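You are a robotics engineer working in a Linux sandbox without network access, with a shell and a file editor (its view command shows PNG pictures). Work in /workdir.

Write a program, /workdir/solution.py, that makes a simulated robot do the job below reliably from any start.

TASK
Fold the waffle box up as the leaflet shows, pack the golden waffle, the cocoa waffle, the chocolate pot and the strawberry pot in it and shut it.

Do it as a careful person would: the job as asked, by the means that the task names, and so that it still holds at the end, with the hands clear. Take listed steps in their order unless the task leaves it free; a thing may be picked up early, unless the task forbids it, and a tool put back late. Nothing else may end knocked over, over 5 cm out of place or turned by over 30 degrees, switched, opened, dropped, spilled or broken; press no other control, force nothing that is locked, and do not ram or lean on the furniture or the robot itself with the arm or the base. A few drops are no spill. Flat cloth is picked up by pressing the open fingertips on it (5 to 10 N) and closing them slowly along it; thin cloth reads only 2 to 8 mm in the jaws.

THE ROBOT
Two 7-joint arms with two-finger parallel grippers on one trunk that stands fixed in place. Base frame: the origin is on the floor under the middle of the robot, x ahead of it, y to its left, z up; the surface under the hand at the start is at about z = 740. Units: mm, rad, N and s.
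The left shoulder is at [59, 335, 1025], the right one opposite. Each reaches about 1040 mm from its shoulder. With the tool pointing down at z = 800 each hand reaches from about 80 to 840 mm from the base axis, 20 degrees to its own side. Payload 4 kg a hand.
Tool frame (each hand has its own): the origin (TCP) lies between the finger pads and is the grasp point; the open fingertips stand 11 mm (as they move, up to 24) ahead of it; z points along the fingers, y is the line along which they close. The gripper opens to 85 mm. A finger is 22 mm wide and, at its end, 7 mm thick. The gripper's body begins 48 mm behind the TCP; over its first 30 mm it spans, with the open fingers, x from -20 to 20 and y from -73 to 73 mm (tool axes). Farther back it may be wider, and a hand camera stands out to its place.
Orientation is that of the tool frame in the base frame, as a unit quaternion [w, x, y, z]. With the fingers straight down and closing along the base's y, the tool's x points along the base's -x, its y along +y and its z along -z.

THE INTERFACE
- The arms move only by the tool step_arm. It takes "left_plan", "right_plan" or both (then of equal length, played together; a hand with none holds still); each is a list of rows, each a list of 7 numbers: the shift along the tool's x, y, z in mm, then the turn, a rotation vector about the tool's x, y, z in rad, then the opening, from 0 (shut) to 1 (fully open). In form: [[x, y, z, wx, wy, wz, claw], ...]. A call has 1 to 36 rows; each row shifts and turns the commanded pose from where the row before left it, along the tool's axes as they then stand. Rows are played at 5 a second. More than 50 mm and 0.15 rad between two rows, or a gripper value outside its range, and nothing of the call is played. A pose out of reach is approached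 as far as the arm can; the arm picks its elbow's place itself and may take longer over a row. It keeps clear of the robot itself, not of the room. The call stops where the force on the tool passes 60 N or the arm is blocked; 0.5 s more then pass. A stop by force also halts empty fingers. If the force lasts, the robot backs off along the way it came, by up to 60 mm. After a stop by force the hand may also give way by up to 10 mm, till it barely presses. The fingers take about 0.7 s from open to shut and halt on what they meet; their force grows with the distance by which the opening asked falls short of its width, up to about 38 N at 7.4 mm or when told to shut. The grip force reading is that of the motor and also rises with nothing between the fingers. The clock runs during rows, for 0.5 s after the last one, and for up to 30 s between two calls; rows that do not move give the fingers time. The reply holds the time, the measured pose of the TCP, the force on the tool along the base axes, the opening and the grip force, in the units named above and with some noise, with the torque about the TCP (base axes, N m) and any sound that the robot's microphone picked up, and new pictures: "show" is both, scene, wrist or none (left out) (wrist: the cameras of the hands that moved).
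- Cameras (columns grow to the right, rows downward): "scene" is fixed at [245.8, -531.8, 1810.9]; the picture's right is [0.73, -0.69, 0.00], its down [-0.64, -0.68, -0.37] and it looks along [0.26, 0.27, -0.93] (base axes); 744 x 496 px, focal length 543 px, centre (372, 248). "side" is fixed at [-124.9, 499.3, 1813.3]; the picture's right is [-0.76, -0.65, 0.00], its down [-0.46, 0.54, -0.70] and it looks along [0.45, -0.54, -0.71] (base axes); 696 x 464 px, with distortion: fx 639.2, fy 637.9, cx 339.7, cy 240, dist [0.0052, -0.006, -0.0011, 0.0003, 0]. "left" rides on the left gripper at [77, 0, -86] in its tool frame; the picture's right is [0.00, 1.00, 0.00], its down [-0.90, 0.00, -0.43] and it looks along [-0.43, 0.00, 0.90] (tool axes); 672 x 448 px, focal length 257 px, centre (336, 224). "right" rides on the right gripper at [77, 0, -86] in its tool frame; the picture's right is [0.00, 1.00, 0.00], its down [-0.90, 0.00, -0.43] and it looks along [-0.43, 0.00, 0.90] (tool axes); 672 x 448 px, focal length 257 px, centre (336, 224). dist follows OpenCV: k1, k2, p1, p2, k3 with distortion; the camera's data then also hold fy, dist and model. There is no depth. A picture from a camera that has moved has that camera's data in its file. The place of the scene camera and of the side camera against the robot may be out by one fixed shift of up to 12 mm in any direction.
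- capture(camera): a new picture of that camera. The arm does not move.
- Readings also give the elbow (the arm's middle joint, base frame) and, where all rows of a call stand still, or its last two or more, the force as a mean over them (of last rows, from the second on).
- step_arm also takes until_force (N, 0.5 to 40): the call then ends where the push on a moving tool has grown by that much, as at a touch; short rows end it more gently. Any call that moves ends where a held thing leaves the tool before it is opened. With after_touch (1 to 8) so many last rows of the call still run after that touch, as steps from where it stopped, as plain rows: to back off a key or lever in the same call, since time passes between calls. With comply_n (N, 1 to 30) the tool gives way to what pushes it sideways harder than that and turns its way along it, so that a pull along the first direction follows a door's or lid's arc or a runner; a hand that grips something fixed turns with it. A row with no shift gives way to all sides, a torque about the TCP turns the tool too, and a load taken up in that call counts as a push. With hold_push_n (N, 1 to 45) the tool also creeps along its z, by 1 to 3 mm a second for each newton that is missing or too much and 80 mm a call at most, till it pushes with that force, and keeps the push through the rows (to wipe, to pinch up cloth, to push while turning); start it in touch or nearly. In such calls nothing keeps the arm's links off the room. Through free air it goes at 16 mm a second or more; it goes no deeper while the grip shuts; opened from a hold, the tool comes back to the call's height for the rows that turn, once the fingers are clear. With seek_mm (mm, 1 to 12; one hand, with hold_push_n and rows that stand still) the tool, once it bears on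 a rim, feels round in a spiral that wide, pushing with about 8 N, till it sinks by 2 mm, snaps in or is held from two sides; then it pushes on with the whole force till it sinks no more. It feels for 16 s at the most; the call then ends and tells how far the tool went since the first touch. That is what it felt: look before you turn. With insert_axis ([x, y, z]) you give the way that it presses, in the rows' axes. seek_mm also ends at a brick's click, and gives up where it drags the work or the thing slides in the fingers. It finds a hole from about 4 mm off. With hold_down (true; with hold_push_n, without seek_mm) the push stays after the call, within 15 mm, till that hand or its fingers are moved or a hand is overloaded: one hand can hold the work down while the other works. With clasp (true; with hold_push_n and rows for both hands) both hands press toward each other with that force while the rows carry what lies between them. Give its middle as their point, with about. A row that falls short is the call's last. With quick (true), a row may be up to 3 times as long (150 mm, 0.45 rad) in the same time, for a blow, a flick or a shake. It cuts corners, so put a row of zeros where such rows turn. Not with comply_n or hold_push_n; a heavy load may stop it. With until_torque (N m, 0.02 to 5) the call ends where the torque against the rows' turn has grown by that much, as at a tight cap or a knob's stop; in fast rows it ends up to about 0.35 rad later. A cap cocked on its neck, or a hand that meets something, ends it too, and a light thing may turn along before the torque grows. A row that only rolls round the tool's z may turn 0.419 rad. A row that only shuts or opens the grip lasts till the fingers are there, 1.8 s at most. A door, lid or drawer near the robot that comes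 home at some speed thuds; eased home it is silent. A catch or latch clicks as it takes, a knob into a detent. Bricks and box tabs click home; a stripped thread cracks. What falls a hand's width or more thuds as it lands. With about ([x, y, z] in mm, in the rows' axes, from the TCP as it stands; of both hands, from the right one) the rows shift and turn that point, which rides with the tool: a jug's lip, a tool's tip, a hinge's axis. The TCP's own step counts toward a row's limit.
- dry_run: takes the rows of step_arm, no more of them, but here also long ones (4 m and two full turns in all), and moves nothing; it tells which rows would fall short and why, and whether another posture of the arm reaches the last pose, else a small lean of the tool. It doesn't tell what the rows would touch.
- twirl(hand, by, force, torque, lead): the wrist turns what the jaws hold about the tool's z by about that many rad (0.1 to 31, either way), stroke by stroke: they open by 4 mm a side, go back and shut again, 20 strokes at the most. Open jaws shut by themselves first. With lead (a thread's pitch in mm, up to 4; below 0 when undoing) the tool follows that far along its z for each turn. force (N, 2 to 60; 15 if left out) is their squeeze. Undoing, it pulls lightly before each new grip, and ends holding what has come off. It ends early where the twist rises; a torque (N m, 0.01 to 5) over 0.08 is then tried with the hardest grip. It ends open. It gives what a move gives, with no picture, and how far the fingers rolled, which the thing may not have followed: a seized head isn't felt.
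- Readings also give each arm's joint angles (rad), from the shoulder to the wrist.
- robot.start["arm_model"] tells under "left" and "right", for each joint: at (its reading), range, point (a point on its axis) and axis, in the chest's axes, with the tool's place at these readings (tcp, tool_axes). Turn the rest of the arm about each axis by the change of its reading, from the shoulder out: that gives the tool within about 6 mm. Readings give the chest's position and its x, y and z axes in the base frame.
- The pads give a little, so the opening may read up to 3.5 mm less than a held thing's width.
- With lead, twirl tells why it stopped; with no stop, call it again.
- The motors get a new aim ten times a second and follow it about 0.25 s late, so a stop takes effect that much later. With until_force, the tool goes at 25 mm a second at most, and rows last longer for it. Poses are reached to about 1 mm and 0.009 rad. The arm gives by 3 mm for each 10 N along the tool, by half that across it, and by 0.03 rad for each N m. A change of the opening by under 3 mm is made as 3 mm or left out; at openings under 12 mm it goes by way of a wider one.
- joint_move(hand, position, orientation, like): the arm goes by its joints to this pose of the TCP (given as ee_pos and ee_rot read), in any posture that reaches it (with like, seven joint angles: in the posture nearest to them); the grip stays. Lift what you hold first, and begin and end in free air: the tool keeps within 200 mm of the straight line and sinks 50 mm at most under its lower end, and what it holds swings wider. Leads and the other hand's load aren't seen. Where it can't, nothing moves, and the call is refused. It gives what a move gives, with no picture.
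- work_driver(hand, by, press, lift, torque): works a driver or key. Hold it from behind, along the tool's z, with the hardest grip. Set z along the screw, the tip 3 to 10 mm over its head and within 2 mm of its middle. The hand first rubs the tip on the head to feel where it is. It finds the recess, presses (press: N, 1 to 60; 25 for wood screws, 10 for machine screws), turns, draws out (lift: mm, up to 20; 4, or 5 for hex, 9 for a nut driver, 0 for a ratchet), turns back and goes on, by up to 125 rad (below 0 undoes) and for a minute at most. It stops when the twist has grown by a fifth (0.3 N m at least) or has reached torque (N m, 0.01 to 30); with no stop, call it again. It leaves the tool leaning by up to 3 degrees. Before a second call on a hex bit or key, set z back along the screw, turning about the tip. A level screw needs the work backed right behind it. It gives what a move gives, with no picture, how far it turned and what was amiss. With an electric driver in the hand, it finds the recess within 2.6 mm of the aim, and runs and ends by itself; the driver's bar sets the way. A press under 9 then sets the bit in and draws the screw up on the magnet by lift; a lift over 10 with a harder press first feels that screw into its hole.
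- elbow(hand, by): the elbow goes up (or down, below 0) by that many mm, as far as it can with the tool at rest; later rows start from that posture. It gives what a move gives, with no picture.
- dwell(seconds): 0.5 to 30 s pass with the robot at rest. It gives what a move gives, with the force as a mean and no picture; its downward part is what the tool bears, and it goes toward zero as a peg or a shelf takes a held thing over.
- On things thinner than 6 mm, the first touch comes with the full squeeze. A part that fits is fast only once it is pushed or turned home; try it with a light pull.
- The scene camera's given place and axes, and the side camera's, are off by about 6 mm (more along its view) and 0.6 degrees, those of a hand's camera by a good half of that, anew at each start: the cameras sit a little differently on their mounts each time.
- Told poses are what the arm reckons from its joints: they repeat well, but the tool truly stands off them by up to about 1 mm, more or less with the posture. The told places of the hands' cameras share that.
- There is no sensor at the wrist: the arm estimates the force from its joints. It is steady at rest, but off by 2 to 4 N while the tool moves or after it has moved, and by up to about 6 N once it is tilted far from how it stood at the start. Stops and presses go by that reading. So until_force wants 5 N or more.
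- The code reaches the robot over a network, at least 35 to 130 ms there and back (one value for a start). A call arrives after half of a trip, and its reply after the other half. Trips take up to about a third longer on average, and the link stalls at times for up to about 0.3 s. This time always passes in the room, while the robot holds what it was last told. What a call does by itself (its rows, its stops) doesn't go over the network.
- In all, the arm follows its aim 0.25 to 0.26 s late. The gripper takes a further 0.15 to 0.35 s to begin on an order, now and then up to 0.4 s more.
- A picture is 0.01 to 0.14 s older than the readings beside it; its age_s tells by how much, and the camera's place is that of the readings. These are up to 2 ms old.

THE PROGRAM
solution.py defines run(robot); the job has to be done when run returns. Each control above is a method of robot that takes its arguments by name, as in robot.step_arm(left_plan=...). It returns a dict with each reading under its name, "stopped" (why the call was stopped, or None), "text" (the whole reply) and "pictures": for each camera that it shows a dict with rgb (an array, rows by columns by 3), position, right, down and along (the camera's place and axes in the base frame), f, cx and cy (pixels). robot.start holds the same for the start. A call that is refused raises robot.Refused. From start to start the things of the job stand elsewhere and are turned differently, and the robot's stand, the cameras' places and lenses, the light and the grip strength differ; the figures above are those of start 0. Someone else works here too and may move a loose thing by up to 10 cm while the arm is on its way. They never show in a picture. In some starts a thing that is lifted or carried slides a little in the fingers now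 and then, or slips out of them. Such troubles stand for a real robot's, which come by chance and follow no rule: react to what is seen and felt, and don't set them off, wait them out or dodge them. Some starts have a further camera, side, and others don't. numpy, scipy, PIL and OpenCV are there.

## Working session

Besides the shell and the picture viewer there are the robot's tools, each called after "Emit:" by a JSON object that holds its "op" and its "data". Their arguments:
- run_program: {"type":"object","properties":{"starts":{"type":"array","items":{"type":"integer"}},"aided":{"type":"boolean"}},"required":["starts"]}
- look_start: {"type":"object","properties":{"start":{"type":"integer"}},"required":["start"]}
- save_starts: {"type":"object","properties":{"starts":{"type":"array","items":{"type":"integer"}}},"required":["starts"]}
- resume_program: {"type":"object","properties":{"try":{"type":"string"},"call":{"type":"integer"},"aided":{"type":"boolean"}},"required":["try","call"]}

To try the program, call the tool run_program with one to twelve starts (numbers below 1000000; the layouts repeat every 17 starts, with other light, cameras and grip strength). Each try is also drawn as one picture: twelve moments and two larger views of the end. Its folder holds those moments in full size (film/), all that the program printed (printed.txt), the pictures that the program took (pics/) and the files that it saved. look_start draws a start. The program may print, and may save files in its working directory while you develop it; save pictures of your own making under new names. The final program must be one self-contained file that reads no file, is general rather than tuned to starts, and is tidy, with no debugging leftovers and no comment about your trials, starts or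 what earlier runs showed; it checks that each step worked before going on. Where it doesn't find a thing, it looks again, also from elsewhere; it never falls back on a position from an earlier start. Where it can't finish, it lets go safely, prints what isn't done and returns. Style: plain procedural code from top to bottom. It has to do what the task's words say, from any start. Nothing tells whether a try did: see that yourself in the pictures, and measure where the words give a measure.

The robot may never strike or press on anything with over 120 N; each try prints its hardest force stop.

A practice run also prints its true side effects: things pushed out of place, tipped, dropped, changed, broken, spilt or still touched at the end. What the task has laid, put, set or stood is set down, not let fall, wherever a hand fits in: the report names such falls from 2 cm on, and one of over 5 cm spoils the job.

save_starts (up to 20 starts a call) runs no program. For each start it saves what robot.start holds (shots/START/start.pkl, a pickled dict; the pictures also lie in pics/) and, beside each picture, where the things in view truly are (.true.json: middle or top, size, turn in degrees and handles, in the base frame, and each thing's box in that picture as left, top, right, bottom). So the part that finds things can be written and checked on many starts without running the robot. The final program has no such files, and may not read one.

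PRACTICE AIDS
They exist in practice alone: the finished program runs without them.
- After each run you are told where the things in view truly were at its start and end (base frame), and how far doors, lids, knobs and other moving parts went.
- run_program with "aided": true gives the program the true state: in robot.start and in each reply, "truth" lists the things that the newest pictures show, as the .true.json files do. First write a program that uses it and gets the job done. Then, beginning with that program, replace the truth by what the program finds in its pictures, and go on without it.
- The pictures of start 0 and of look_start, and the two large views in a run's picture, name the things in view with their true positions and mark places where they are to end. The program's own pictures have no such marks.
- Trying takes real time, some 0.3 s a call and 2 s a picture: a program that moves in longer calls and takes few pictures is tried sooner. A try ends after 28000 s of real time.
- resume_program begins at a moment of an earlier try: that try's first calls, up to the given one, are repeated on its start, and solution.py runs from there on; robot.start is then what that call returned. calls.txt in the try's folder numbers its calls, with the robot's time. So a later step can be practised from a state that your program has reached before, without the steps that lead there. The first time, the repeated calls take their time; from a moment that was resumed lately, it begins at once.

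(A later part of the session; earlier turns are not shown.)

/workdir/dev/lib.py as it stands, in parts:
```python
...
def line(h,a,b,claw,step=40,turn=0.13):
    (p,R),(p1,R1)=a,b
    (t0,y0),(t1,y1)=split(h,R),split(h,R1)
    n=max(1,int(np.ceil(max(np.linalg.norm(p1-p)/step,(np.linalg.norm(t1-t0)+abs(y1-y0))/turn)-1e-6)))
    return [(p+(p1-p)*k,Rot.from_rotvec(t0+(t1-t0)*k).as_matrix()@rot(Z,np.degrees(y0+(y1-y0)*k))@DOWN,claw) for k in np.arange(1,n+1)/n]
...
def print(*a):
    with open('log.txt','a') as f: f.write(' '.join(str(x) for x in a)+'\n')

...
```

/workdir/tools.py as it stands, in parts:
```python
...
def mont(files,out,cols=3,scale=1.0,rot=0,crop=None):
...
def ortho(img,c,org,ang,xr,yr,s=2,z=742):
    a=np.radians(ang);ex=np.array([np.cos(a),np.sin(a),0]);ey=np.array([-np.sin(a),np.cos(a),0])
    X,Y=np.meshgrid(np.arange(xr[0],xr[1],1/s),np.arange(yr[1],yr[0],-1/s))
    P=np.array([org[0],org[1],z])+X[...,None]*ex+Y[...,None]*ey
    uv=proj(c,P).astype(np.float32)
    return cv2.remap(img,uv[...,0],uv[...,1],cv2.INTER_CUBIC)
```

```bash
cd /workdir; cat runs/016_start12/log.txt | cut -c1-260 | tail -40; cat tools.py; python3 -c "
import pickle
d=pickle.load(open('shots/12/start.pkl','rb'))
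print(d.keys())
import pprint
pprint.pprint(d['arm_model'])
"
```

```text
#13 t=28.4 (l F=[-9.  6. 41.]) R p=[104.3 -19.4  12. ] err=[-0.1  0.6  0.8] e=0.2 F=[0.7 0.5 4.9] w=85.3
#14 t=30.0 (l F=[-9.  6. 41.]) R p=[ 95.8 -19.9  13.2] err=[2.9 0.1 2. ] e=0.9 F=[3.6 0.4 5.6] w=85.3
#15 t=31.4 (l F=[-9.  6. 41.]) R p=[ 90.3 -19.5  24.4] err=[-0.3  0.5 -1.2] e=0.1 F=[0.3 0.  0.5] w=84.8
#16 shot box [427.0, -95.0, 741.0] 173.0 tilt 0 bw=0 fw=0 iw=-0 lbe=0 lfe=0 ls=0 rbe=0 rfe=0 rs=0 wt=-0 
#17 t=32.6 (l F=[-9.  6. 41.]) R p=[108.7 -19.7 112.3] err=[-0.7  0.3 -0.4] e=0.2 F=[ 0.6 -0.1  0.3] w=84.8
-- (0, -323) 4 40 -0.8
#18 t=35.7 (l F=[-9.  6. 42.]) R p=[  -0.1 -358.7  123.3] err=[-0.1 -0.  -1.1] e=0.4 F=[-0.8  0.9  1.1] w=39.7
#19 t=37.2 (l F=[-9.  6. 41.]) R p=[  -0.1 -355.7   24.3] err=[-0.1 -0.1  0.7] e=0.2 F=[-2.1  0.   6.4] w=39.9
#20 t=38.8 (l F=[-9.  6. 41.]) R p=[   1.  -349.7   23.9] err=[ 1.  -5.6  0.3] e=0.9 F=[ 0.5 -8.4  4.7] w=41.2
#21 t=40.2 (l F=[-9.  6. 41.]) R p=[   1.1 -348.3   34.4] err=[ 1.1 -6.1 -1.4] e=0.8 F=[-1.1 -9.8  1.5] w=41.2
#22 shot box [427.0, -95.0, 741.0] 173.0 tilt 0 bw=0 fw=0 llw=-0 ls=0 l=-0 lf=13 rfe=0 rlw=0 rs=0 wt=-0 
#23 t=41.4 (l F=[-9.  5. 40.]) R p=[   0.1 -360.8  122.8] err=[ 0.1 -0.2 -1.6] e=0.2 F=[0.1 0.7 0.8] w=39.7
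-- (0, -323) 1.5 85 -1.5
#24 t=42.7 (l F=[-9.  6. 41.]) R p=[   0.3 -334.5  111.5] err=[ 0.3  0.3 -1.2] e=0.2 F=[-0.2 -0.   1.5] w=85.3
#25 t=44.2 (l F=[-9.  6. 41.]) R p=[   0.1 -332.6   12.1] err=[ 0.1 -0.8  0.9] e=0.3 F=[-1.  -0.1  8.2] w=85.7
#26 t=45.8 (l F=[-9.  6. 41.]) R p=[   1.  -327.2   11.9] err=[ 1.  -6.9  0.7] e=0.5 F=[ -1.7 -12.1   6. ] w=85.7
#27 t=47.2 (l F=[-9.  6. 41.]) R p=[   1.  -325.6   21.9] err=[ 1.  -7.2 -1.5] e=0.6 F=[ -0.8 -12.2   0.8] w=85.7
#28 shot box [427.0, -95.0, 741.0] 173.0 tilt 0 bw=0 fw=0 llw=0 ls=0 l=-0 lf=13 rfe=0 rlw=0 rs=0 wt=-0 
#29 t=48.4 (l F=[-9.  6. 41.]) R p=[   0.4 -335.9  111.9] err=[ 0.4  0.9 -0.8] e=0.2 F=[0.2 0.2 0.6] w=85.3
#30 t=49.8 L p=[ -1.7   9.7 122. ] err=[ -0.1  -2.  -21.5] e=1.3 F=[-2.3 -0.7  0. ] w=0.0 (r F=[-0.  1. -0.])
#31 t=52.3 L p=[ -1.7  47.  127.6] err=[  -1.7 -203.   -46.8] e=151.9 F=[-3.4 -3.5  1.4] w=0.0 (r F=[0. 1. 0.]) left hand out of reach, approached as far as the arm can: row 5 (row 5: joint 7 at its end (1 is at the shoulder); short by 6.0 mm and 0.087 rad)
#32 t=56.0 (l F=[-2. -3.  2.]) R p=[  0.7 -32.5 169.6] err=[ 0.7 -0.3 -1.5] e=0.3 F=[-0.3 -0.5  1.9] w=0.0
#33 t=57.4 (l F=[-1. -2.  4.]) R p=[ -0.6 -31.5  31.6] err=[-0.6  0.7 -1.5] e=0.2 F=[1.1 0.4 2.2] w=0.0
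#34 t=58.5 (l F=[-1. -2.  4.]) R p=[  0.  -31.9  28.2] err=[0.  0.3 6.1] e=0.4 F=[-1.4 -2.4 20.8] w=0.0
#35 t=59.9 (l F=[-1. -2.  4.]) R p=[ -0.1 -32.   27.9] err=[-0.1  0.2  5.8] e=0.7 F=[-2.3 -4.9 40. ] w=0.0
-- (0, 151) 4 40 -0.8
#36 t=61.4 L p=[-25.4  71.9  59.1] err=[ -25.4 -120.7  -65.3] e=152.0 F=[-2.6 -0.6  3.1] w=39.9 (r F=[-2. -5. 40.])
#37 t=62.7 L p=[-16.5  50.6  18.5] err=[ -16.5 -139.1   -5.1] e=150.8 F=[-2.2 -1.9  6.2] w=42.4 (r F=[-0. -2.  9.]) STOP stopped in row 4 (left hand): the force on the tool passed its limit at 60 N (the readings stops so far: 1, the hardest at 60 N
#38 t=69.0 L p=[-14.9  65.3  18.6] err=[ -9.8 -73.6  -3.5] e=92.2 F=[-3.5 -3.3  6.1] w=42.4 (r F=[ 0. -1.  7.]) left hand out of reach, approached as far as the arm can: row 29 (row 29: joint 7 at its end (1 is at the shoulder); short by 4.0 mm and 0.07 rad) s
#39 t=70.0 L p=[-13.2  65.9  20.2] err=[ -13.2 -112.2   -3.4] e=136.2 F=[-3.8 -2.8  4.9] w=42.4 (r F=[ 0. -1.  8.]) left hand out of reach, approached as far as the arm can: row 2 (row 2: joint 7 at its end (1 is at the shoulder); short by 3.0 mm and 0.07 rad)
#40 t=71.4 L p=[-15.7  73.2  32. ] err=[ -15.7 -102.7   -5.7] e=136.2 F=[-0.6 -2.3  2.9] w=40.3 (r F=[ 0. -1.  8.]) stops so far: 1, the hardest at 60 N
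#41 shot box [428.0, -93.0, 741.0] 173.0 tilt 0 bw=0 fw=0 iw=-0 lbe=0 lfe=0 ls=0 rbe=0 rfe=0 rs=0 wt=-0 
#42 t=72.2 L p=[-15.4  73.   33. ] err=[ -15.4 -121.6  -91.4] e=136.2 F=[-1.7 -0.9  2.5] w=39.9 (r F=[ 0. -1.  7.]) left hand out of reach, approached as far as the arm can: row 1 (row 1: joint 7 at its end (1 is at the shoulder); short by 18.0 mm and 0.0 rad)
-- (0, 151) 1.5 85 -1.5
#43 t=73.5 L p=[-27.6  81.1  17.3] err=[-27.6 -87.7 -95.4] e=135.9 F=[ 0.2 -3.8 11.6] w=82.7 (r F=[-0. -0.  6.]) stops so far: 1, the hardest at 60 N
#44 t=74.5 L p=[-27.6  81.   16.9] err=[-27.6 -84.8   5.7] e=135.7 F=[ 0.2 -3.6 13.6] w=82.7 (r F=[0. 2. 3.]) STOP stopped in row 2 (left hand): the force on the tool passed its limit at 60 N (the readings stops so far: 2, the hardest at 60 N
#45 t=83.4 L p=[ -6.9 134.8  11.3] err=[ -6.9 -19.6   0.1] e=35.5 F=[-2.7 -5.3 11.4] w=84.8 (r F=[1. 1. 1.]) left hand out of reach, approached as far as the arm can: row 25 (row 25: joint 5, 7 at its end (1 is at the shoulder); short by 1.0 mm and 0.07 rad) s
#46 t=84.8 L p=[ -9.6 139.1  19.7] err=[ -9.6 -13.   -5.6] e=35.1 F=[-1.2 -1.5  0.3] w=85.3 (r F=[2. 2. 2.]) stops so far: 2, the hardest at 60 N
#47 shot box [429.0, -68.0, 741.0] -180.0 tilt 0 bw=0 fw=-0 iw=0 lbe=0 lfe=0 ls=0 rbe=0 rfe=0 rs=0 wt=1 
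#48 t=86.7 L p=[ -3.5 164.5 104.4] err=[-3.5 -6.3 -8.3] e=35.1 F=[-1.  -0.3  1.4] w=85.3 (r F=[1. 1. 1.]) stops so far: 2, the hardest at 60 N
import json, pickle, glob
import numpy as np
def cam(path):
    c=json.load(open(path))
    for k in ('position','right','down','along'): c[k]=np.array(c[k],float)
    return c
def ray(c,u,v):
    d=c['along']+c['right']*(u-c['cx'])/c['f']+c['down']*(v-c['cy'])/c.get('fy',c['f'])
    return d/np.linalg.norm(d)
def onz(c,u,v,z):
    d=ray(c,u,v); return c['position']+d*(z-c['position'][2])/d[2]
def tri(obs):
    A=np.zeros((3,3));b=np.zeros(3)
    for c,u,v in obs:
        d=ray(c,u,v);M=np.eye(3)-np.outer(d,d);A+=M;b+=M@c['position']
    return np.linalg.solve(A,b)
def proj(c,P):
    P=np.asarray(P,float)-c['position']
    z=P@c['along']
    return np.stack([c['cx']+c['f']*(P@c['right'])/z,c['cy']+c.get('fy',c['f'])*(P@c['down'])/z],-1)
from PIL import Image, ImageDraw
def mont(files,out,cols=3,scale=1.0,rot=0,crop=None):
    ims=[Image.open(f).convert('RGB') if isinstance(f,str) else f for f in files]
    if crop: ims=[i.crop(crop) for i in ims]
    if rot: ims=[i.rotate(rot,expand=True) for i in ims]
    ims=[i.resize((int(i.width*scale),int(i.height*scale)),Image.LANCZOS) for i in ims]
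    W=max(i.width for i in ims);H=max(i.height for i in ims)
    M=Image.new('RGB',(W*cols,H*((len(ims)+cols-1)//cols)))
    for k,i in enumerate(ims):
        M.paste(i,((k%cols)*W,(k//cols)*H))
        if isinstance(files[k],str): ImageDraw.Draw(M).text(((k%cols)*W+3,(k//cols)*H+3),files[k].split('/')[-1],fill=(255,255,0))
    M.save(out)
import cv2
def ortho(img,c,org,ang,xr,yr,s=2,z=742):
    a=np.radians(ang);ex=np.array([np.cos(a),np.sin(a),0]);ey=np.array([-np.sin(a),np.cos(a),0])
    X,Y=np.meshgrid(np.arange(xr[0],xr[1],1/s),np.arange(yr[1],yr[0],-1/s))
    P=np.array([org[0],org[1],z])+X[...,None]*ex+Y[...,None]*ey
    uv=proj(c,P).astype(np.float32)
    return cv2.remap(img,uv[...,0],uv[...,1],cv2.INTER_CUBIC)
dict_keys(['stopped', 'text', 'time', 'left_ee_pos', 'left_ee_rot', 'left_wrist_force', 'left_wrist_torque', 'left_gripper_width', 'left_gripper_force', 'left_joint angles', 'left_elbow', 'right_ee_pos', 'right_ee_rot', 'right_wrist_force', 'right_wrist_torque', 'right_gripper_width', 'right_gripper_force', 'right_joint angles', 'right_elbow', 'chest position', 'chest axes', 'pictures', 'arm_model'])
{'left': {'at': [0.25395, 0.2906, 0.60703, 1.64462, -0.17191, 1.2603, -2.75535],
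          'axis': [[0.0, 0.0, -1.0],
                   [0.2512, 0.9679, 0.0],
                   [0.2773, -0.072, 0.9581],
                   [-0.3226, 0.9323, 0.1634],
                   [0.8821, 0.3587, -0.3054],
                   [-0.3766, 0.9264, 0.0005],
                   [0.0, 0.0005, -1.0]],
          'point': [[60.0, 330.0, -128.4],
                    [61.4, 335.2, 0.0],
                    [121.3, 326.2, 201.6],
                    [181.7, 305.1, 402.1],
                    [367.6, 374.0, 337.4],
                    [461.1, 411.8, 305.0],
                    [461.2, 411.7, 137.6]],
          'range': [[-3.05433, 3.05433],
                    [-2.19911, 2.19911],
                    [-3.05433, 3.05433],
                    [0.03491, 2.53073],
                    [-3.05433, 3.05433],
                    [-2.04204, 2.04204],
                    [-3.05433, 3.05433]],
          'slides': [False, False, False, False, False, False, False],
          'tcp': [461.2, 411.8, -4.5],
          'tool_axes': [[-1.0, 0.0001, 0.0],
                        [0.0001, 1.0, 0.0005],
                        [0.0, 0.0005, -1.0]]},
 'right': {'at': [0.81996, 0.39776, -0.0089, 1.44269, 0.00698, 1.3001, 2.31518],
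           'axis': [[0.0, 0.0, 1.0],
                    [-0.7311, 0.6822, 0.0],
                    [-0.2643, -0.2832, -0.9219],
                    [-0.7368, 0.6762, 0.0035],
                    [-0.651, -0.7107, 0.2665],
                    [-0.738, 0.6748, -0.0033],
                    [-0.003, 0.0015, 1.0]],
           'point': [[60.0, -330.0, -128.4],
                     [63.9, -333.7, 0.0],
                     [124.2, -278.4, 194.0],
                     [175.1, -214.5, 387.9],
                     [306.1, -62.1, 332.4],
                     [374.9, 13.3, 304.2],
                     [375.3, 13.2, 136.7]],
           'range': [[-3.05433, 3.05433],
                     [-2.19911, 2.19911],
                     [-3.05433, 3.05433],
                     [0.03491, 2.53073],
                     [-3.05433, 3.05433],
                     [-2.04204, 2.04204],
                     [-3.05433, 3.05433]],
           'slides': [False, False, False, False, False, False, False],
           'tcp': [375.7, 13.0, -5.3],
           'tool_axes': [[-1.0, -0.0037, -0.003],
                         [-0.0037, 1.0, -0.0015],
                         [0.003, -0.0015, -1.0]]}}
```

```bash
cd /workdir; cat dev/e2.py; cat > kin.py <<'E'
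import numpy as np
from scipy.spatial.transform import Rotation as Rot
def fk(m,q):
    R=np.eye(3);t=np.zeros(3);pts=[];axs=[]
    for a,p,d in zip(np.array(m['axis'],float),np.array(m['point'],float),np.array(q)-m['at']):
        a=a/np.linalg.norm(a)
        pts.append(R@p+t);axs.append(R@a)
        Q=Rot.from_rotvec(a*d).as_matrix()
        t=R@(p-Q@p)+t;R=R@Q
    return R@m['tcp']+t,R@np.array(m['tool_axes']).T,np.array(pts),np.array(axs)
E
python3 - <<'E'
import pickle,json,glob,numpy as np
from kin import *
np.set_printoptions(suppress=True,precision=2,linewidth=200)
d=pickle.load(open('shots/12/start.pkl','rb'))
ch=np.array(d['chest position'])
for run in ('016','014'):
  last={}
  for l in open(glob.glob(f'runs/{run}*/joints.jsonl')[0]):
    r=json.loads(l)
    for h in ('left','right'):
        p=np.array(r[h+'_ee_pos'])
        if h in last and np.linalg.norm(p-last[h])<60: continue
        last[h]=p
        q=np.array(r[h+'_joint angles']);P,R,pts,ax=fk(d['arm_model'][h],q)
        fa=pts[5]-pts[3];sw=pts[5]-pts[1]
        print(run,h[0],p.round(),'err',(P+ch-p).round(),'q',np.degrees(q).round(),'yaw',round(np.degrees(np.arctan2(-R[1,0],-R[0,0]))),'fore',round(np.degrees(np.arctan2(fa[1],fa[0]))),'sw',round(np.degrees(np.arctan2(sw[1],sw[0]))),'elbow',np.round(r[h+'_elbow']))
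for s in range(17):
    d=pickle.load(open(f'shots/{s}/start.pkl','rb'))
    print(s,np.round(d['left_ee_pos']),np.degrees(d['left_joint angles']).round(),np.round(d['right_ee_pos']),np.degrees(d['right_joint angles']).round(),np.round(d['chest position']))
E
```

```text
def run(robot):
    begin(robot); L=45.7
    for lean,w,down in ((2.5,60,-1.3),(1.2,85,-1.3),(4,40,-2.5),(1.2,85,-3),(8,40,-1.3)):
        print('--',lean,w,down)
        f=padpose((85.3,-255),0,True,lean,w)
        go('right',f(0,L+8,15),f(0,L+6,2),f(0,L+4,down))
        for d in (-2,0,1.5,3,4.5,6):
            go('right',f(0,L-d,down))
        go('right',f(0,L-3,15))
    shot('right')
016 l [ 461.  412. 1020.] err [ 0. -0.  0.] q [  14.   17.   35.   94.  -10.   72. -158.] yaw 0 fore 21 sw 11 elbow [ 182.  305. 1427.]
016 r [ 494. -356.  963.] err [-0.  0.  0.] q [ 38.  32.  64.  97. -30.  71. -64.] yaw 83 fore -32 sw -3 elbow [ 244. -198. 1380.]
016 l [427. -82. 911.] err [ 1. -0.  0.] q [  42.   30.    9.  102.  -48.   39. -171.] yaw -6 fore -31 sw -36 elbow [ 220.  193. 1389.]
016 l [427. -82. 773.] err [-0. -1.  0.] q [  31.   46.   -6.  107.  -67.   20. -145.] yaw -6 fore -47 sw -36 elbow [ 320.  179. 1320.]
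016 r [ 554. -131.  864.] err [ 0. -1. -1.] q [ 49.  52.  56.  80. -43.  74. -87.] yaw 83 fore -10 sw 21 elbow [ 285.  -84. 1282.]
016 r [ 552. -132.  764.] err [ 0. -0. -0.] q [ 47.  59.  50.  85. -49.  63. -83.] yaw 83 fore -14 sw 21 elbow [ 313.  -69. 1237.]
016 r [ 556. -131.  864.] err [ 1.  0. -0.] q [ 49.  52.  56.  80. -43.  74. -87.] yaw 83 fore -10 sw 21 elbow [ 286.  -84. 1281.]
016 r [ 528. -127.  752.] err [ 1.  0. -0.] q [ 51.  58.  50.  93. -52.  56. -80.] yaw 83 fore -17 sw 23 elbow [ 291.  -56. 1245.]
016 r [ 532. -128.  852.] err [ 1. -1. -0.] q [ 53.  50.  56.  89. -44.  67. -85.] yaw 83 fore -11 sw 23 elbow [ 260.  -75. 1293.]
016 r [ 380. -450.  863.] err [ 1. -0. -0.] q [  3.  24.  36. 121. -26.  45.  43.] yaw 173 fore -45 sw -24 elbow [ 233. -328. 1408.]
016 r [ 381. -447.  764.] err [ 1.  0. -0.] q [ -7.  36.  23. 126. -40.  27.  56.] yaw 173 fore -56 sw -22 elbow [ 309. -365. 1362.]
016 r [ 380. -452.  863.] err [ 1. -1.  0.] q [  3.  24.  36. 121. -25.  44.  43.] yaw 173 fore -45 sw -24 elbow [ 232. -328. 1409.]
016 r [ 384. -424.  752.] err [ 1. -0. -0.] q [ -1.  38.  22. 127. -41.  22.  51.] yaw 172 fore -54 sw -16 elbow [ 320. -342. 1355.]
016 r [ 384. -428.  852.] err [ 0. -0. -0.] q [  9.  24.  36. 123. -25.  40.  37.] yaw 173 fore -41 sw -18 elbow [ 236. -309. 1407.]
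016 l [427. -85. 862.] err [-0. -0.  0.] q [  40.   35.    6.  105.  -54.   33. -163.] yaw -6 fore -33 sw -37 elbow [ 249.  180. 1370.]
016 r [ 424. -127.  910.] err [-0.  1.  1.] q [  5.  20.  -4. 120. -45.  40. 109.] yaw -98 fore 12 sw 9 elbow [ 206. -322. 1419.]
016 r [ 422. -126.  772.] err [ 1. -0.  0.] q [ -6.  43. -20. 125. -72.  17. 145.] yaw -97 fore 55 sw 9 elbow [ 342. -367. 1335.]
016 l [411. -20. 799.] err [ 0. -0. -0.] q [  78.   65.   78.  111.  -89.   82. -169.] yaw 20 fore 27 sw -35 elbow [ 151.  -43. 1196.]
016 l [438.  40. 751.] err [1. 0. 0.] q [  25.   44.  -12.  107. -174.  -24. -177.] yaw 138 fore -51 sw -34 elbow [ 328.  210. 1326.]
016 l [445.  69. 844.] err [1. 1. 0.] q [  18.   34.  -16.  104. -176.  -38. -173.] yaw 138 fore -43 sw -30 elbow [ 281.  262. 1376.]
014 l [ 461.  412. 1020.] err [-0.  0. -0.] q [  14.   17.   35.   94.  -10.   72. -158.] yaw 0 fore 21 sw 11 elbow [ 182.  305. 1427.]
014 r [ 504. -362.  881.] err [ 0. -0.  0.] q [ 34.  43.  63. 100. -41.  67. -55.] yaw 83 fore -42 sw -4 elbow [ 307. -176. 1328.]
014 l [ 403. -259.  909.] err [ 0.  0. -1.] q [  73.   45.   39.   85.  -71.   50. -175.] yaw -6 fore -28 sw -51 elbow [ 156.   46. 1320.]
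014 l [ 404. -259.  772.] err [ 1. -0.  0.] q [  67.   56.   29.   89.  -89.   40. -154.] yaw -6 fore -24 sw -51 elbow [ 201.    7. 1255.]
014 r [ 500. -361.  760.] err [ 0. -0. -0.] q [ 28.  54.  53. 106. -54.  53. -46.] yaw 83 fore -52 sw -4 elbow [ 364. -175. 1271.]
0 [ 513.  177. 1044.] [ -6.  29. -42.  76.  19.  82. 145.] [ 493. -230. 1047.] [-26.  33. -67.  82.  30.  85. 140.] [   0.   -0. 1025.]
1 [499. 214. 986.] [-25.  41. -71.  88.  39.  80. 131.] [ 516. -172.  977.] [ -7.  33. -43.  83.  23.  72. 141.] [  -0.   -0. 1025.]
2 [ 438.  141. 1047.] [ -4.  21. -43.  86.  15.  78. 139.] [ 512. -182.  985.] [ -9.  32. -45.  84.  23.  73. 142.] [  -0.    0. 1025.]
3 [ 433.  157. 1052.] [ -2.  18. -37.  88.  11.  78. 144.] [ 527. -330.  999.] [-34.  35. -57.  84.  30.  78. 155.] [   0.    0. 1025.]
4 [ 474.  265. 1053.] [-31.  26. -61.  86.  23.  82. 149.] [ 443. -122. 1056.] [  2.  22. -39.  83.  14.  80. 139.] [   0.   -0. 1025.]
5 [ 464.  284. 1063.] [-37.  25. -65.  86.  23.  83. 151.] [ 446. -112. 1047.] [  6.  23. -35.  83.  13.  79. 139.] [  -0.   -0. 1025.]
6 [499. 215. 990.] [-25.  40. -71.  87.  39.  80. 131.] [ 504. -206. 1030.] [-17.  31. -55.  81.  26.  81. 142.] [  -0.    0. 1025.]
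7 [ 518.  164. 1036.] [ -3.  30. -39.  75.  19.  81. 145.] [ 540. -318.  990.] [-31.  37. -56.  82.  30.  77. 153.] [   0.    0. 1025.]
8 [512. 183. 988.] [-13.  35. -52.  83.  28.  75. 138.] [ 500. -212.  980.] [-16.  32. -50.  89.  25.  72. 143.] [   0.    0. 1025.]
9 [ 466.  463. 1034.] [  19.   22.   54.   90.  -18.   78. -143.] [ 376.  -12. 1013.] [ 44.  21.  -2.  87.   1.  72. 134.] [   0.    0. 1025.]
10 [ 510.  364. 1004.] [  30.   27.   52.   89.  -22.   75. -155.] [ 524. -142.  984.] [  2.  33. -34.  79.  18.  74. 143.] [  -0.   -0. 1025.]
11 [ 472.  270. 1055.] [-31.  25. -59.  86.  21.  81. 151.] [ 515. -174. 1018.] [ -5.  30. -39.  79.  19.  78. 145.] [   0.   -0. 1025.]
12 [ 461.  412. 1020.] [  15.   17.   35.   94.  -10.   72. -158.] [ 376.   13. 1020.] [ 47.  23.  -1.  83.   0.  74. 133.] [   0.   -0. 1025.]
13 [ 429.  165. 1055.] [  3.  16. -28.  89.   8.  78. 149.] [ 522. -150. 1030.] [  0.  31. -36.  74.  18.  81. 145.] [   0.   -0. 1025.]
14 [ 515.  173. 1033.] [ -2.  29. -35.  76.  16.  80. 148.] [ 486. -244. 1036.] [-31.  36. -75.  85.  35.  85. 136.] [  -0.   -0. 1025.]
15 [ 432.  157. 1065.] [ -1.  17. -34.  86.  10.  80. 146.] [ 492. -232. 1052.] [-26.  32. -67.  81.  30.  85. 140.] [  -0.    0. 1025.]
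16 [499. 320. 992.] [-37.  33. -61.  90.  29.  74. 151.] [ 519. -160. 1034.] [ -6.  32. -45.  74.  23.  82. 142.] [  -0.   -0. 1025.]
```

View /workdir/start0/pics/000_scene.png

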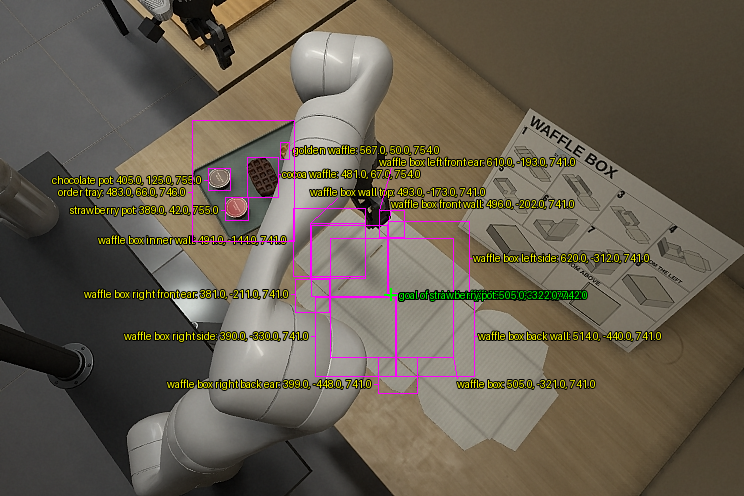

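```bash
cd /workdir; python3 - <<'E'
import pickle,json,glob,numpy as np,cv2
from tools import *
F=pickle.load(open('frames.pkl','rb'))
ims=[]
for s in range(17):
    d=pickle.load(open(f'shots/{s}/start.pkl','rb'))
    c=dict(d['pictures']['scene'])
    for k in ('position','right','down','along'): c[k]=np.array(c[k],float)
    sc=0.3
    im=ortho(c['rgb'],c,(0,0),90,(-950,450),(-950,-50),sc,740).copy()
    im=np.ascontiguousarray(im[::-1,::-1])
    px=lambda x,y:(int((450-y)*sc),int((950-x)*sc))
    for x in range(200,900,100): cv2.line(im,px(x,450),px(x,420),(255,255,0),1);cv2.line(im,px(x,-950),px(x,-920),(255,255,0),1)
    for y in range(-900,500,100): cv2.line(im,px(950,y),px(920,y),(255,255,0),1)
    cv2.rectangle(im,px(430+141,-260+205),px(430-141,-260-369),(255,0,0),1)
    cv2.putText(im,str(s),(5,260),0,0.6,(0,255,255),2)
    ims.append(Image.fromarray(im)); print(s,F[s])
mont(ims,'v/lay.png',4)
E
```

```text
0 (array([ 504.71530346, -320.85927228]), np.float64(4.397663892519184))
1 (array([ 495.26823359, -200.61492791]), np.float64(-7.174547794513215))
2 (array([ 492.20987525, -183.35919091]), np.float64(-28.649595392785958))
3 (array([ 457.78348769, -256.44084507]), np.float64(-6.657034039296499))
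4 (array([ 409.47669403, -205.91388432]), np.float64(23.988253743867507))
5 (array([ 410.10834813, -227.24532962]), np.float64(-8.18664673358153))
6 (array([ 412.90251084, -225.66565986]), np.float64(-19.77299843209605))
7 (array([ 487.08169528, -274.24560974]), np.float64(4.404033150847989))
8 (array([ 543.69439806, -211.76643452]), np.float64(-15.7838344717096))
9 (array([364.81032298, -74.77798832]), np.float64(1.8611478469444314))
10 (array([ 480.33470046, -143.88276414]), np.float64(-24.011691271585864))
11 (array([ 539.35151544, -197.49081262]), np.float64(-9.046684308681343))
12 (array([427.07301807, -94.85906843]), np.float64(-7.461395618372726))
13 (array([ 535.05839691, -164.36498572]), np.float64(-7.279001605053337))
14 (array([ 453.87866213, -207.91515892]), np.float64(-23.721580580610386))
15 (array([ 480.17122177, -210.99713733]), np.float64(-9.159517895997816))
16 (array([ 499.37823659, -204.96260357]), np.float64(17.407108812734663))
```

View /workdir/v/lay.png

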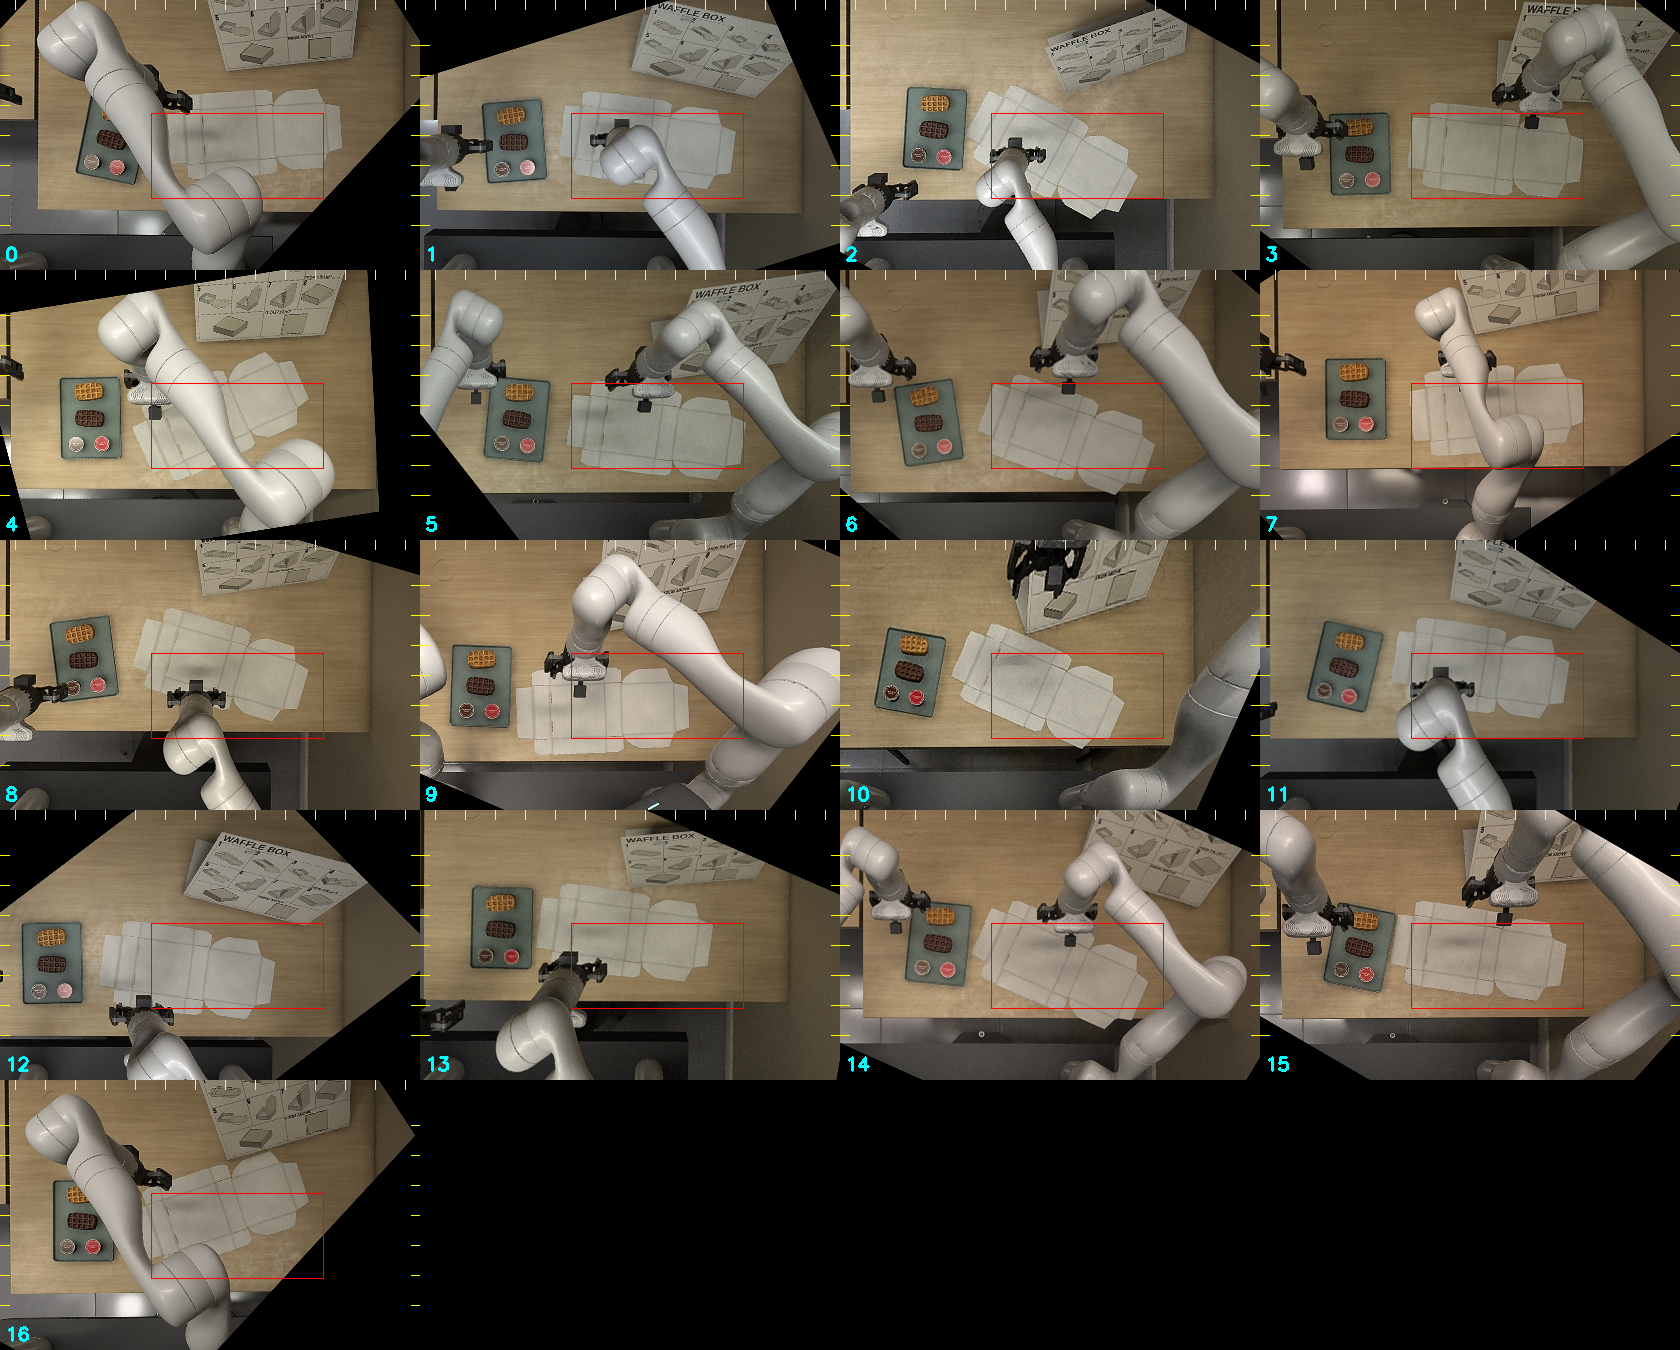

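```bash
cd /workdir; cat runs/015_start12/log.txt | sed 's/(l F[^)]*)//' | cut -c1-120 | head -42
```

```text
-- 2.5 60 -1.3
#10 t=23.2  R p=[ 107.3 -255.1   20.3] err=[ 1.5 -0.1  0.8] e=0.4 F=[1.2 0.5 4.6] w=60.9
#11 t=23.9  R p=[ 105.7 -255.3   20.1] err=[ 1.9 -0.3  0.6] e=0.5 F=[ 2.2 -0.4  4. ] w=60.9
#12 t=24.7  R p=[ 103.9 -255.4   20.2] err=[ 2.1 -0.4  0.7] e=0.5 F=[ 3.4 -0.8  3.9] w=60.9
#13 t=25.5  R p=[ 101.6 -255.6   20.7] err=[ 1.3 -0.6  1.2] e=0.5 F=[ 2.  -0.2  4.7] w=60.9
#14 t=26.2  R p=[ 101.5 -255.6   20.9] err=[ 2.7 -0.6  1.4] e=0.5 F=[ 2.4 -0.2  4.9] w=60.9
#15 t=27.0  R p=[ 100.2 -255.6   21.6] err=[ 2.9 -0.6  2.1] e=0.7 F=[2.9 0.1 5.2] w=61.1
#16 t=27.7  R p=[  98.9 -255.5   21.4] err=[ 3.  -0.5  1.9] e=0.8 F=[3.8 0.4 5.9] w=61.1
#17 t=28.5  R p=[  99.2 -254.9   34.3] err=[ 0.4  0.1 -1.5] e=0.3 F=[ 1.1 -0.7  0.4] w=60.5
-- 1.2 85 -1.3
#18 t=29.7  R p=[  94.  -255.9   12.1] err=[ 1.3 -0.9  0.9] e=0.3 F=[ 0.7 -0.6  3.5] w=85.3
#19 t=30.4  R p=[  92.4 -255.8   11.7] err=[ 1.6 -0.8  0.5] e=0.3 F=[ 1.  -0.3  3.9] w=85.7
#20 t=31.2  R p=[  90.8 -255.8   11.9] err=[ 2.  -0.8  0.7] e=0.3 F=[1.8 1.5 3.9] w=85.7
#21 t=32.0  R p=[  89.7 -255.7   11.9] err=[ 2.4 -0.7  0.7] e=0.3 F=[ 3.7 -0.3  3.6] w=85.7
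#22 t=32.7  R p=[  88.4 -255.9   12.8] err=[ 2.6 -0.9  1.6] e=0.5 F=[3.9 0.8 6.2] w=85.7
#23 t=33.5  R p=[  86.9 -255.7   12.9] err=[ 2.7 -0.7  1.7] e=0.7 F=[3.3 0.1 5.1] w=85.7
#24 t=34.2  R p=[  85.8 -255.3   13. ] err=[ 3.  -0.3  1.8] e=0.7 F=[3.3 0.7 4.7] w=85.7
#25 t=35.0  R p=[  85.9 -254.8   26.7] err=[ 0.2  0.2 -0.8] e=0.2 F=[-0.8  0.3 -0.4] w=85.3
-- 4 40 -2.5
#26 t=36.7  R p=[ 118.9 -255.1   24. ] err=[ 2.3 -0.1  2.1] e=0.6 F=[2.7 1.  4.6] w=40.3
#27 t=37.4  R p=[ 117.9 -255.3   24. ] err=[ 3.3 -0.3  2.1] e=0.7 F=[2.6 0.8 4.4] w=40.3
#28 t=38.2  R p=[ 115.8 -255.2   23.7] err=[ 3.2 -0.2  1.8] e=0.7 F=[3.8 1.4 5.6] w=40.3
#29 t=39.0  R p=[ 113.8 -255.3   23.9] err=[ 2.7 -0.3  2. ] e=0.7 F=[3.8 1.4 5.9] w=40.7
#30 t=39.8  R p=[ 112.9 -255.5   23.9] err=[ 3.3 -0.5  2. ] e=0.7 F=[3.8 1.4 6.1] w=40.7
#31 t=40.5  R p=[ 111.5 -255.5   25.1] err=[ 3.4 -0.5  3.2] e=0.9 F=[4.1 1.2 8.2] w=40.7
#32 t=41.3  R p=[ 110.3 -255.5   25.3] err=[ 3.7 -0.5  3.4] e=0.9 F=[3.8 0.9 7.4] w=40.7
#33 t=42.0  R p=[ 110.2 -254.7   38.8] err=[ 0.6  0.3 -0.6] e=0.2 F=[ 0.7 -0.   0.8] w=39.9
-- 1.2 85 -3
#34 t=43.7  R p=[  94.  -255.1   11.8] err=[ 1.3 -0.1  2.3] e=0.4 F=[-0.3  0.3  7.3] w=85.7
#35 t=44.4  R p=[  93.4 -255.2   11.8] err=[ 2.7 -0.2  2.3] e=0.5 F=[1.4 1.2 5.9] w=85.7
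#36 t=45.2  R p=[  91.2 -255.3   11.4] err=[ 2.5 -0.3  1.9] e=0.5 F=[2.7 0.1 5.3] w=86.1
#37 t=46.0  R p=[  90.2 -255.5   11.7] err=[ 3.  -0.5  2.2] e=0.5 F=[4.2 0.  5.2] w=86.1
#38 t=46.7  R p=[  90.1 -255.6   11.7] err=[ 4.4 -0.6  2.2] e=0.6 F=[ 7.6 -0.   4.1] w=86.1
#39 t=47.5  R p=[  90.  -255.6   11.6] err=[ 5.8 -0.6  2.1] e=0.6 F=[10.   0.1  3.2] w=86.1
#40 t=48.2  R p=[  86.6 -255.5   12.7] err=[ 3.9 -0.5  3.2] e=0.9 F=[3.4 0.3 6.5] w=85.7
#41 t=49.0  R p=[  85.9 -255.2   27.3] err=[ 0.1 -0.2 -0.2] e=0.4 F=[-0.5  0.9  0. ] w=85.3
-- 8 40 -1.3
#42 t=50.7  R p=[ 120.8 -255.    25.9] err=[2.4 0.  1.5] e=0.2 F=[2.6 0.8 4.9] w=40.7
#43 t=51.5  R p=[ 118.3 -255.6   25.8] err=[ 1.9 -0.6  1.4] e=0.2 F=[2.2 0.2 3.4] w=40.7
#44 t=52.2  R p=[ 116.2 -255.4   26. ] err=[ 1.9 -0.4  1.6] e=0.1 F=[ 2.7 -0.9  2.9] w=40.7
#45 t=53.0  R p=[ 114.5 -255.3   26.3] err=[ 1.6 -0.3  1.9] e=0.2 F=[ 2.7 -0.   4.5] w=40.7
#46 t=53.8  R p=[ 114.1 -255.4   26.7] err=[ 2.7 -0.4  2.3] e=0.3 F=[3.5 0.8 5.7] w=41.2
```

```bash
cd /workdir; cp dev/lib.py dev/lib_old.py; cat > dev/lib.py <<'E'
import numpy as np, json, time, pickle
RESUME=None
from scipy.spatial.transform import Rotation as Rot
np.set_printoptions(suppress=True)
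S={'cmd':{}, 'claw':{'left':1.0,'right':1.0}, 'T':{}, 'n':0,'held':[]}
HANDS=('left','right')
SIGN={'left':1,'right':-1}
def rot(axis,deg):
    a=np.array(axis,float); return Rot.from_rotvec(a/np.linalg.norm(a)*np.radians(deg)).as_matrix()
X,Y,Z=np.eye(3)
DOWN=np.array([[-1,0,0],[0,1,0],[0,0,-1.]])
def V(*a): return np.array(a,float)
def cs(a): return np.cos(np.radians(a)),np.sin(np.radians(a))
def print(*a):
    with open('log.txt','a') as f: f.write(' '.join(str(x) for x in a)+'\n')
def pose(h):
    r=S['r'];q=r[h+'_ee_rot']
    return np.array(r[h+'_ee_pos'],float), Rot.from_quat([q[1],q[2],q[3],q[0]]).as_matrix()
def sync(h): S['cmd'][h]=pose(h)
def take(r):
    S['r']=r; S['n']+=1
    for t in r.get('truth') or []: S['T'][t['name']]=t
    return r
def begin(robot):
    S['robot']=robot; take(robot.start); S['n']=0
    S['model']=robot.start.get('arm_model')
    for h in HANDS:
        sync(h); w=S['r'][h+'_gripper_width']; S['claw'][h]=0.0 if w<4 else min(1.0,w/85)
    if RESUME:
        import base64; S.update(pickle.loads(base64.b64decode(RESUME)))
def save():
    with open('state.pkl','ab') as f: pickle.dump({k:v for k,v in S.items() if k not in ('robot','r')},f)
def fk(h,q):
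    m=S['model'][h];R=np.eye(3);t=np.array(S['r']['chest position'],float);pts=[];axs=[]
    for a,p,d in zip(np.array(m['axis'],float),np.array(m['point'],float),np.array(q)-m['at']):
        pts.append(R@p+t);axs.append(R@a)
        Q=Rot.from_rotvec(a*d).as_matrix()
        t=R@(p-Q@p)+t;R=R@Q
    return R@m['tcp']+t,R@np.array(m['tool_axes']).T,np.array(pts),np.array(axs)
def bearing(h,p,R):
    w=p-310*R[:,2]-V(60,335*SIGN[h],0)
    return np.degrees(np.arctan2(w[1],w[0]))
def split(h,p,R):
    ax=np.cross(-Z,R[:,2]); n=np.linalg.norm(ax)
    tilt=ax/n*np.arctan2(n,-R[2,2]) if n>1e-9 else np.zeros(3)
    F=Rot.from_rotvec(-tilt).as_matrix()@R
    lo=bearing(h,p,R)-10*SIGN[h]
    return tilt,(np.degrees(np.arctan2(-F[1,0],-F[0,0]))-lo)%360+lo
def ik(h,p,R,swivel=-20):
    b=bearing(h,p,R); yaw=split(h,p,R)[1]; s=SIGN[h]
    q=np.radians([-s*b+swivel*.7,35,swivel,90,0,60,s*(180-yaw+b)])
    for _ in range(60):
        p1,R1,pts,axs=fk(h,q)
        e=np.r_[p-p1,300*Rot.from_matrix(R@R1.T).as_rotvec()]
        if np.linalg.norm(e)<0.5: break
        J=np.c_[np.cross(axs,p1-pts),300*axs].T;J[:,2]=0
        d=J.T@np.linalg.solve(J@J.T+200*np.eye(6),e)
        q=q+d*min(1,0.3/np.abs(d).max())
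    return q,np.linalg.norm(e)
def line(h,a,b,claw,step=40,turn=0.13):
    (p,R),(p1,R1)=a,b
    (t0,y0),(t1,y1)=split(h,p,R),split(h,p1,R1)
    n=max(1,int(np.ceil(max(np.linalg.norm(p1-p)/step,(np.linalg.norm(t1-t0)+np.radians(abs(y1-y0)))/turn)-1e-6)))
    return [(p+(p1-p)*k,Rot.from_rotvec(t0+(t1-t0)*k).as_matrix()@rot(Z,y0+(y1-y0)*k)@DOWN,claw) for k in np.arange(1,n+1)/n]
def through(h,poses,claw=None,step=40,turn=0.14):
    claw=S['claw'][h] if claw is None else claw
    out=[];a=S['cmd'][h]
    for b in poses:
        claw=b[2] if len(b)>2 else claw
        out+=line(h,a,b[:2],claw,step,turn);a=b[:2]
    return out
def torows(a,path):
    out=[];p,R=a
    for p1,R1,c in path:
        out.append([float(x) for x in (*(R.T@(p1-p)),*Rot.from_matrix(R.T@R1).as_rotvec(),c)]);p,R=p1,R1
    return out
class Abort(Exception): pass
def play(paths,**opt):
    n=max(len(p) for p in paths.values())
    paths={h:p+[p[-1]]*(n-len(p)) for h,p in paths.items()}
    for i in range(0,n,36):
        o=dict(opt)
        if i+36<n: o.pop('show',None)
        r=take(S['robot'].step_arm(**{h+'_plan':torows(S['cmd'][h],p[i:i+36]) for h,p in paths.items()},**o))
        for h,p in paths.items():
            e=p[i:i+36][-1]; S['cmd'][h]=e[:2]; S['claw'][h]=e[2]
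        log(paths)
        if r['stopped'] or 'hold_push_n' in opt:
            for h in (HANDS if r['stopped'] else paths):
                if h in paths or h not in S['held']: sync(h)
        S['held']=[h for h in S['held'] if h not in paths]+(list(paths) if opt.get('hold_down') else [])
        save()
        if 'out of reach' in r['text'] or (r['stopped'] and 'until_force' not in opt): raise Abort
        if r['stopped']: break
    return r
def f1(v,n=1): return ','.join(f'{x:.{n}f}' for x in v)
def log(hs):
    r=S['r'];s=f"#{S['n']} t={r['time']:.0f}"
    for h in hs:
        p,R=pose(h);c,Rc=S['cmd'][h]
        B=S.get('B',(V(0,0,0),np.eye(3)))
        s+=f" {h[0].upper()} p={f1(B[1].T@(p-B[0]))} err={f1(B[1].T@(p-c))} e={np.degrees(Rot.from_matrix(Rc.T@R).magnitude()):.1f} F={f1(B[1].T@np.array(r[h+'_wrist_force']))} w={r[h+'_gripper_width']}"
        if S.get('q'): s+=' q='+f1(np.degrees(r[h+'_joint angles']),0)
    if r['stopped']: s+=' STOP '+str(r['stopped'])[:90]
    ex=[l[:200] for l in r['text'].split('\n') if not l.startswith(('time:','left_','right_','chest','stopped in','left joints allow','right joints allow','stops so far'))]
    print(s,*ex)
    with open('joints.jsonl','a') as f: f.write(json.dumps({k:v for k,v in r.items() if k.startswith(('left_','right_'))})+'\n')
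def go(h,*poses,claw=None,step=40,turn=0.14,**opt):
    return play({h:through(h,poses,claw,step,turn)},**opt)
def jump(h,p,R,swivel=-20):
    q,e=ik(h,p,R,swivel);x=Rot.from_matrix(R).as_quat()
    print('jump',h,f1(np.degrees(q),0),round(e,1))
    take(S['robot'].joint_move(hand=h,position=[float(v) for v in p],orientation=[float(v) for v in (x[3],*x[:3])],like=[float(v) for v in q]))
    S['cmd'][h]=(p,R);S['held']=[k for k in S['held'] if k!=h];log([h]);save()
def shot(*cams):
    seen={}
    for c in cams or ('scene',):
        r=S['robot'].capture(camera=c); S['n']+=1
        for t in r.get('truth') or []: S['T'][t['name']]=t; seen[t['name']]=t
    s=f"#{S['n']} shot "; S['seen']=list(seen.values())
    for n in sorted(seen):
        t=seen[n]
        if 'now' in t: s+=f"{''.join(w[0] for w in n[11:].split())}={t['now']:.0f} "
        elif n=='waffle box': s+=f"box {t['centre']} {t['yaw']} tilt {t['tilt']} "
    print(s); save()
def dwell(t):
    take(S['robot'].dwell(seconds=t)); save()
PIV={'waffle box back wall':(0,-92),'waffle box front wall':(0,92),'waffle box left side':(88.4,0),'waffle box right side':(-88.4,0)}
def true_frame(things=None):
    T={t['name']:t for t in (things or S.get('seen') or S['r']['truth'])}
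    A=[(0,0)];B=[T['waffle box']['centre'][:2]]
    for k,v in PIV.items():
        if k in T: A.append(v);B.append(T[k]['pivot'][:2])
    A=np.array(A,float);B=np.array(B,float);a0,b0=A.mean(0),B.mean(0);A=A-a0;B=B-b0
    an=np.degrees(np.arctan2((A[:,0]*B[:,1]-A[:,1]*B[:,0]).sum(),(A*B).sum())) if len(A)>2 else T['waffle box']['yaw']+180
    R=rot(Z,an);S['B']=(V(*b0,740.0)-R@V(*a0,0),R);print('frame',f1(S['B'][0]),round(an,1),len(A))
def W(u,v,w): return S['B'][0]+S['B'][1]@V(u,v,w)
def ori(yaw=0,lean=0,toward=0):
    "tool down, turned by yaw; then the wrist leans by lean toward the compass direction (box frame)"
    d=rot(Z,toward)@X
    return S['B'][1]@rot(np.cross(Z,d),lean)@rot(Z,yaw)@DOWN
def tip(P,R,x=0,y=0,z=24.4):
    return (P-R@V(x,y,z),R)
def still(h,n=3,**opt): return play({h:[(*S['cmd'][h],S['claw'][h])]*n},**opt)
def hold(h,u,v,R,N=40):
    go(h,tip(W(u,v,15),R),claw=0)
    go(h,tip(W(u,v,1),R),step=5)
    still(h,4,hold_push_n=N,hold_down=True,insert_axis=[float(x) for x in R.T@-Z])
def tipz(w): return -32.8+np.sqrt(57.5**2-(w/2-5.7)**2)
def padpose(hinge,out,yaw,lean=2.5,w=60,roll=0):
    "returns f(angle, radius) -> tool pose whose outer pad's tip edge lies on that arc; out = compass direction"
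    d=rot(Z,out)@X
    R=rot(S['B'][1]@d,roll)@ori(yaw,lean,out)
    side=np.sign((S['B'][1]@d)@R[:,1]);x=11*np.sign(-R[2,0]) if roll else 0
    def f(a,r,dz=0):
        a=np.radians(a); P=V(*hinge,0.2+dz)+r*(np.cos(a)*d+np.sin(a)*Z)
        return (*tip(W(*P),R,x,w/2*side,tipz(w)),w/85)
    return f
def unhold(h,z=120):
    sync(h);p,R=S['cmd'][h]; go(h,(p+25*Z,R),(p+z*Z,R))
def run(robot):
    begin(robot)
    try: main()
    except Abort: print('ABORT'); shot('scene')
E
cat > dev/e1.py <<'E'
def main():
    S['q']=1
    true_frame()
    jump('right',*tip(W(0,-150,250),ori(180)))
    jump('left',*tip(W(0,150,250),ori(180)))
    # square the blank up
    R=ori(90);go('right',(*tip(W(0,-40,20),R,z=11.4),1))
    go('right',tip(W(0,-40,-4),R,z=11.4),step=6)
    S['B']=(V(450,-200,740),np.eye(3));R=ori(90)
    go('right',tip(W(0,-40,-4),R,z=11.4),step=15,turn=0.05)
    go('right',tip(W(0,-40,20),R,z=11.4),tip(W(100,-60,200),R))
    shot('scene','right');true_frame()
    Rh=ori(180,30,90)
    go('left',tip(W(0,50,100),Rh),claw=0)
    hold('left',0,50,Rh)
    shot('scene');true_frame()
    S['q']=0
    L=53.1
    for yaw,lean,w,down,roll in ((90,2,85,-5,0),(90,4,40,-5,0),(90,2,85,-3,0),(90,2.5,60,-4,15),(270,2,85,-3,0),(270,4,40,-1.3,0)):
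        print('--',yaw,lean,w,down,roll)
        f=padpose((88.4,-20),0,yaw,lean,w,roll)
        go('right',f(0,L+10,60),f(0,L+9,15),f(0,L+8,2),f(0,L+7,down))
        go('right',f(0,L-3,down),step=2.5)
        go('right',f(0,L-6,down),step=2.5)
        go('right',f(0,L-6,0),*[f(a,L-6) for a in (3,7,12)])
        shot('right')
        go('right',f(12,L+10),f(0,L+10,60))
        go('right',f(0,L-15,30),f(0,L-15,0),f(0,L-15,0),f(0,L-15,60))
E
./mk dev/lib.py dev/e1.py
```

```text
(no output)
```

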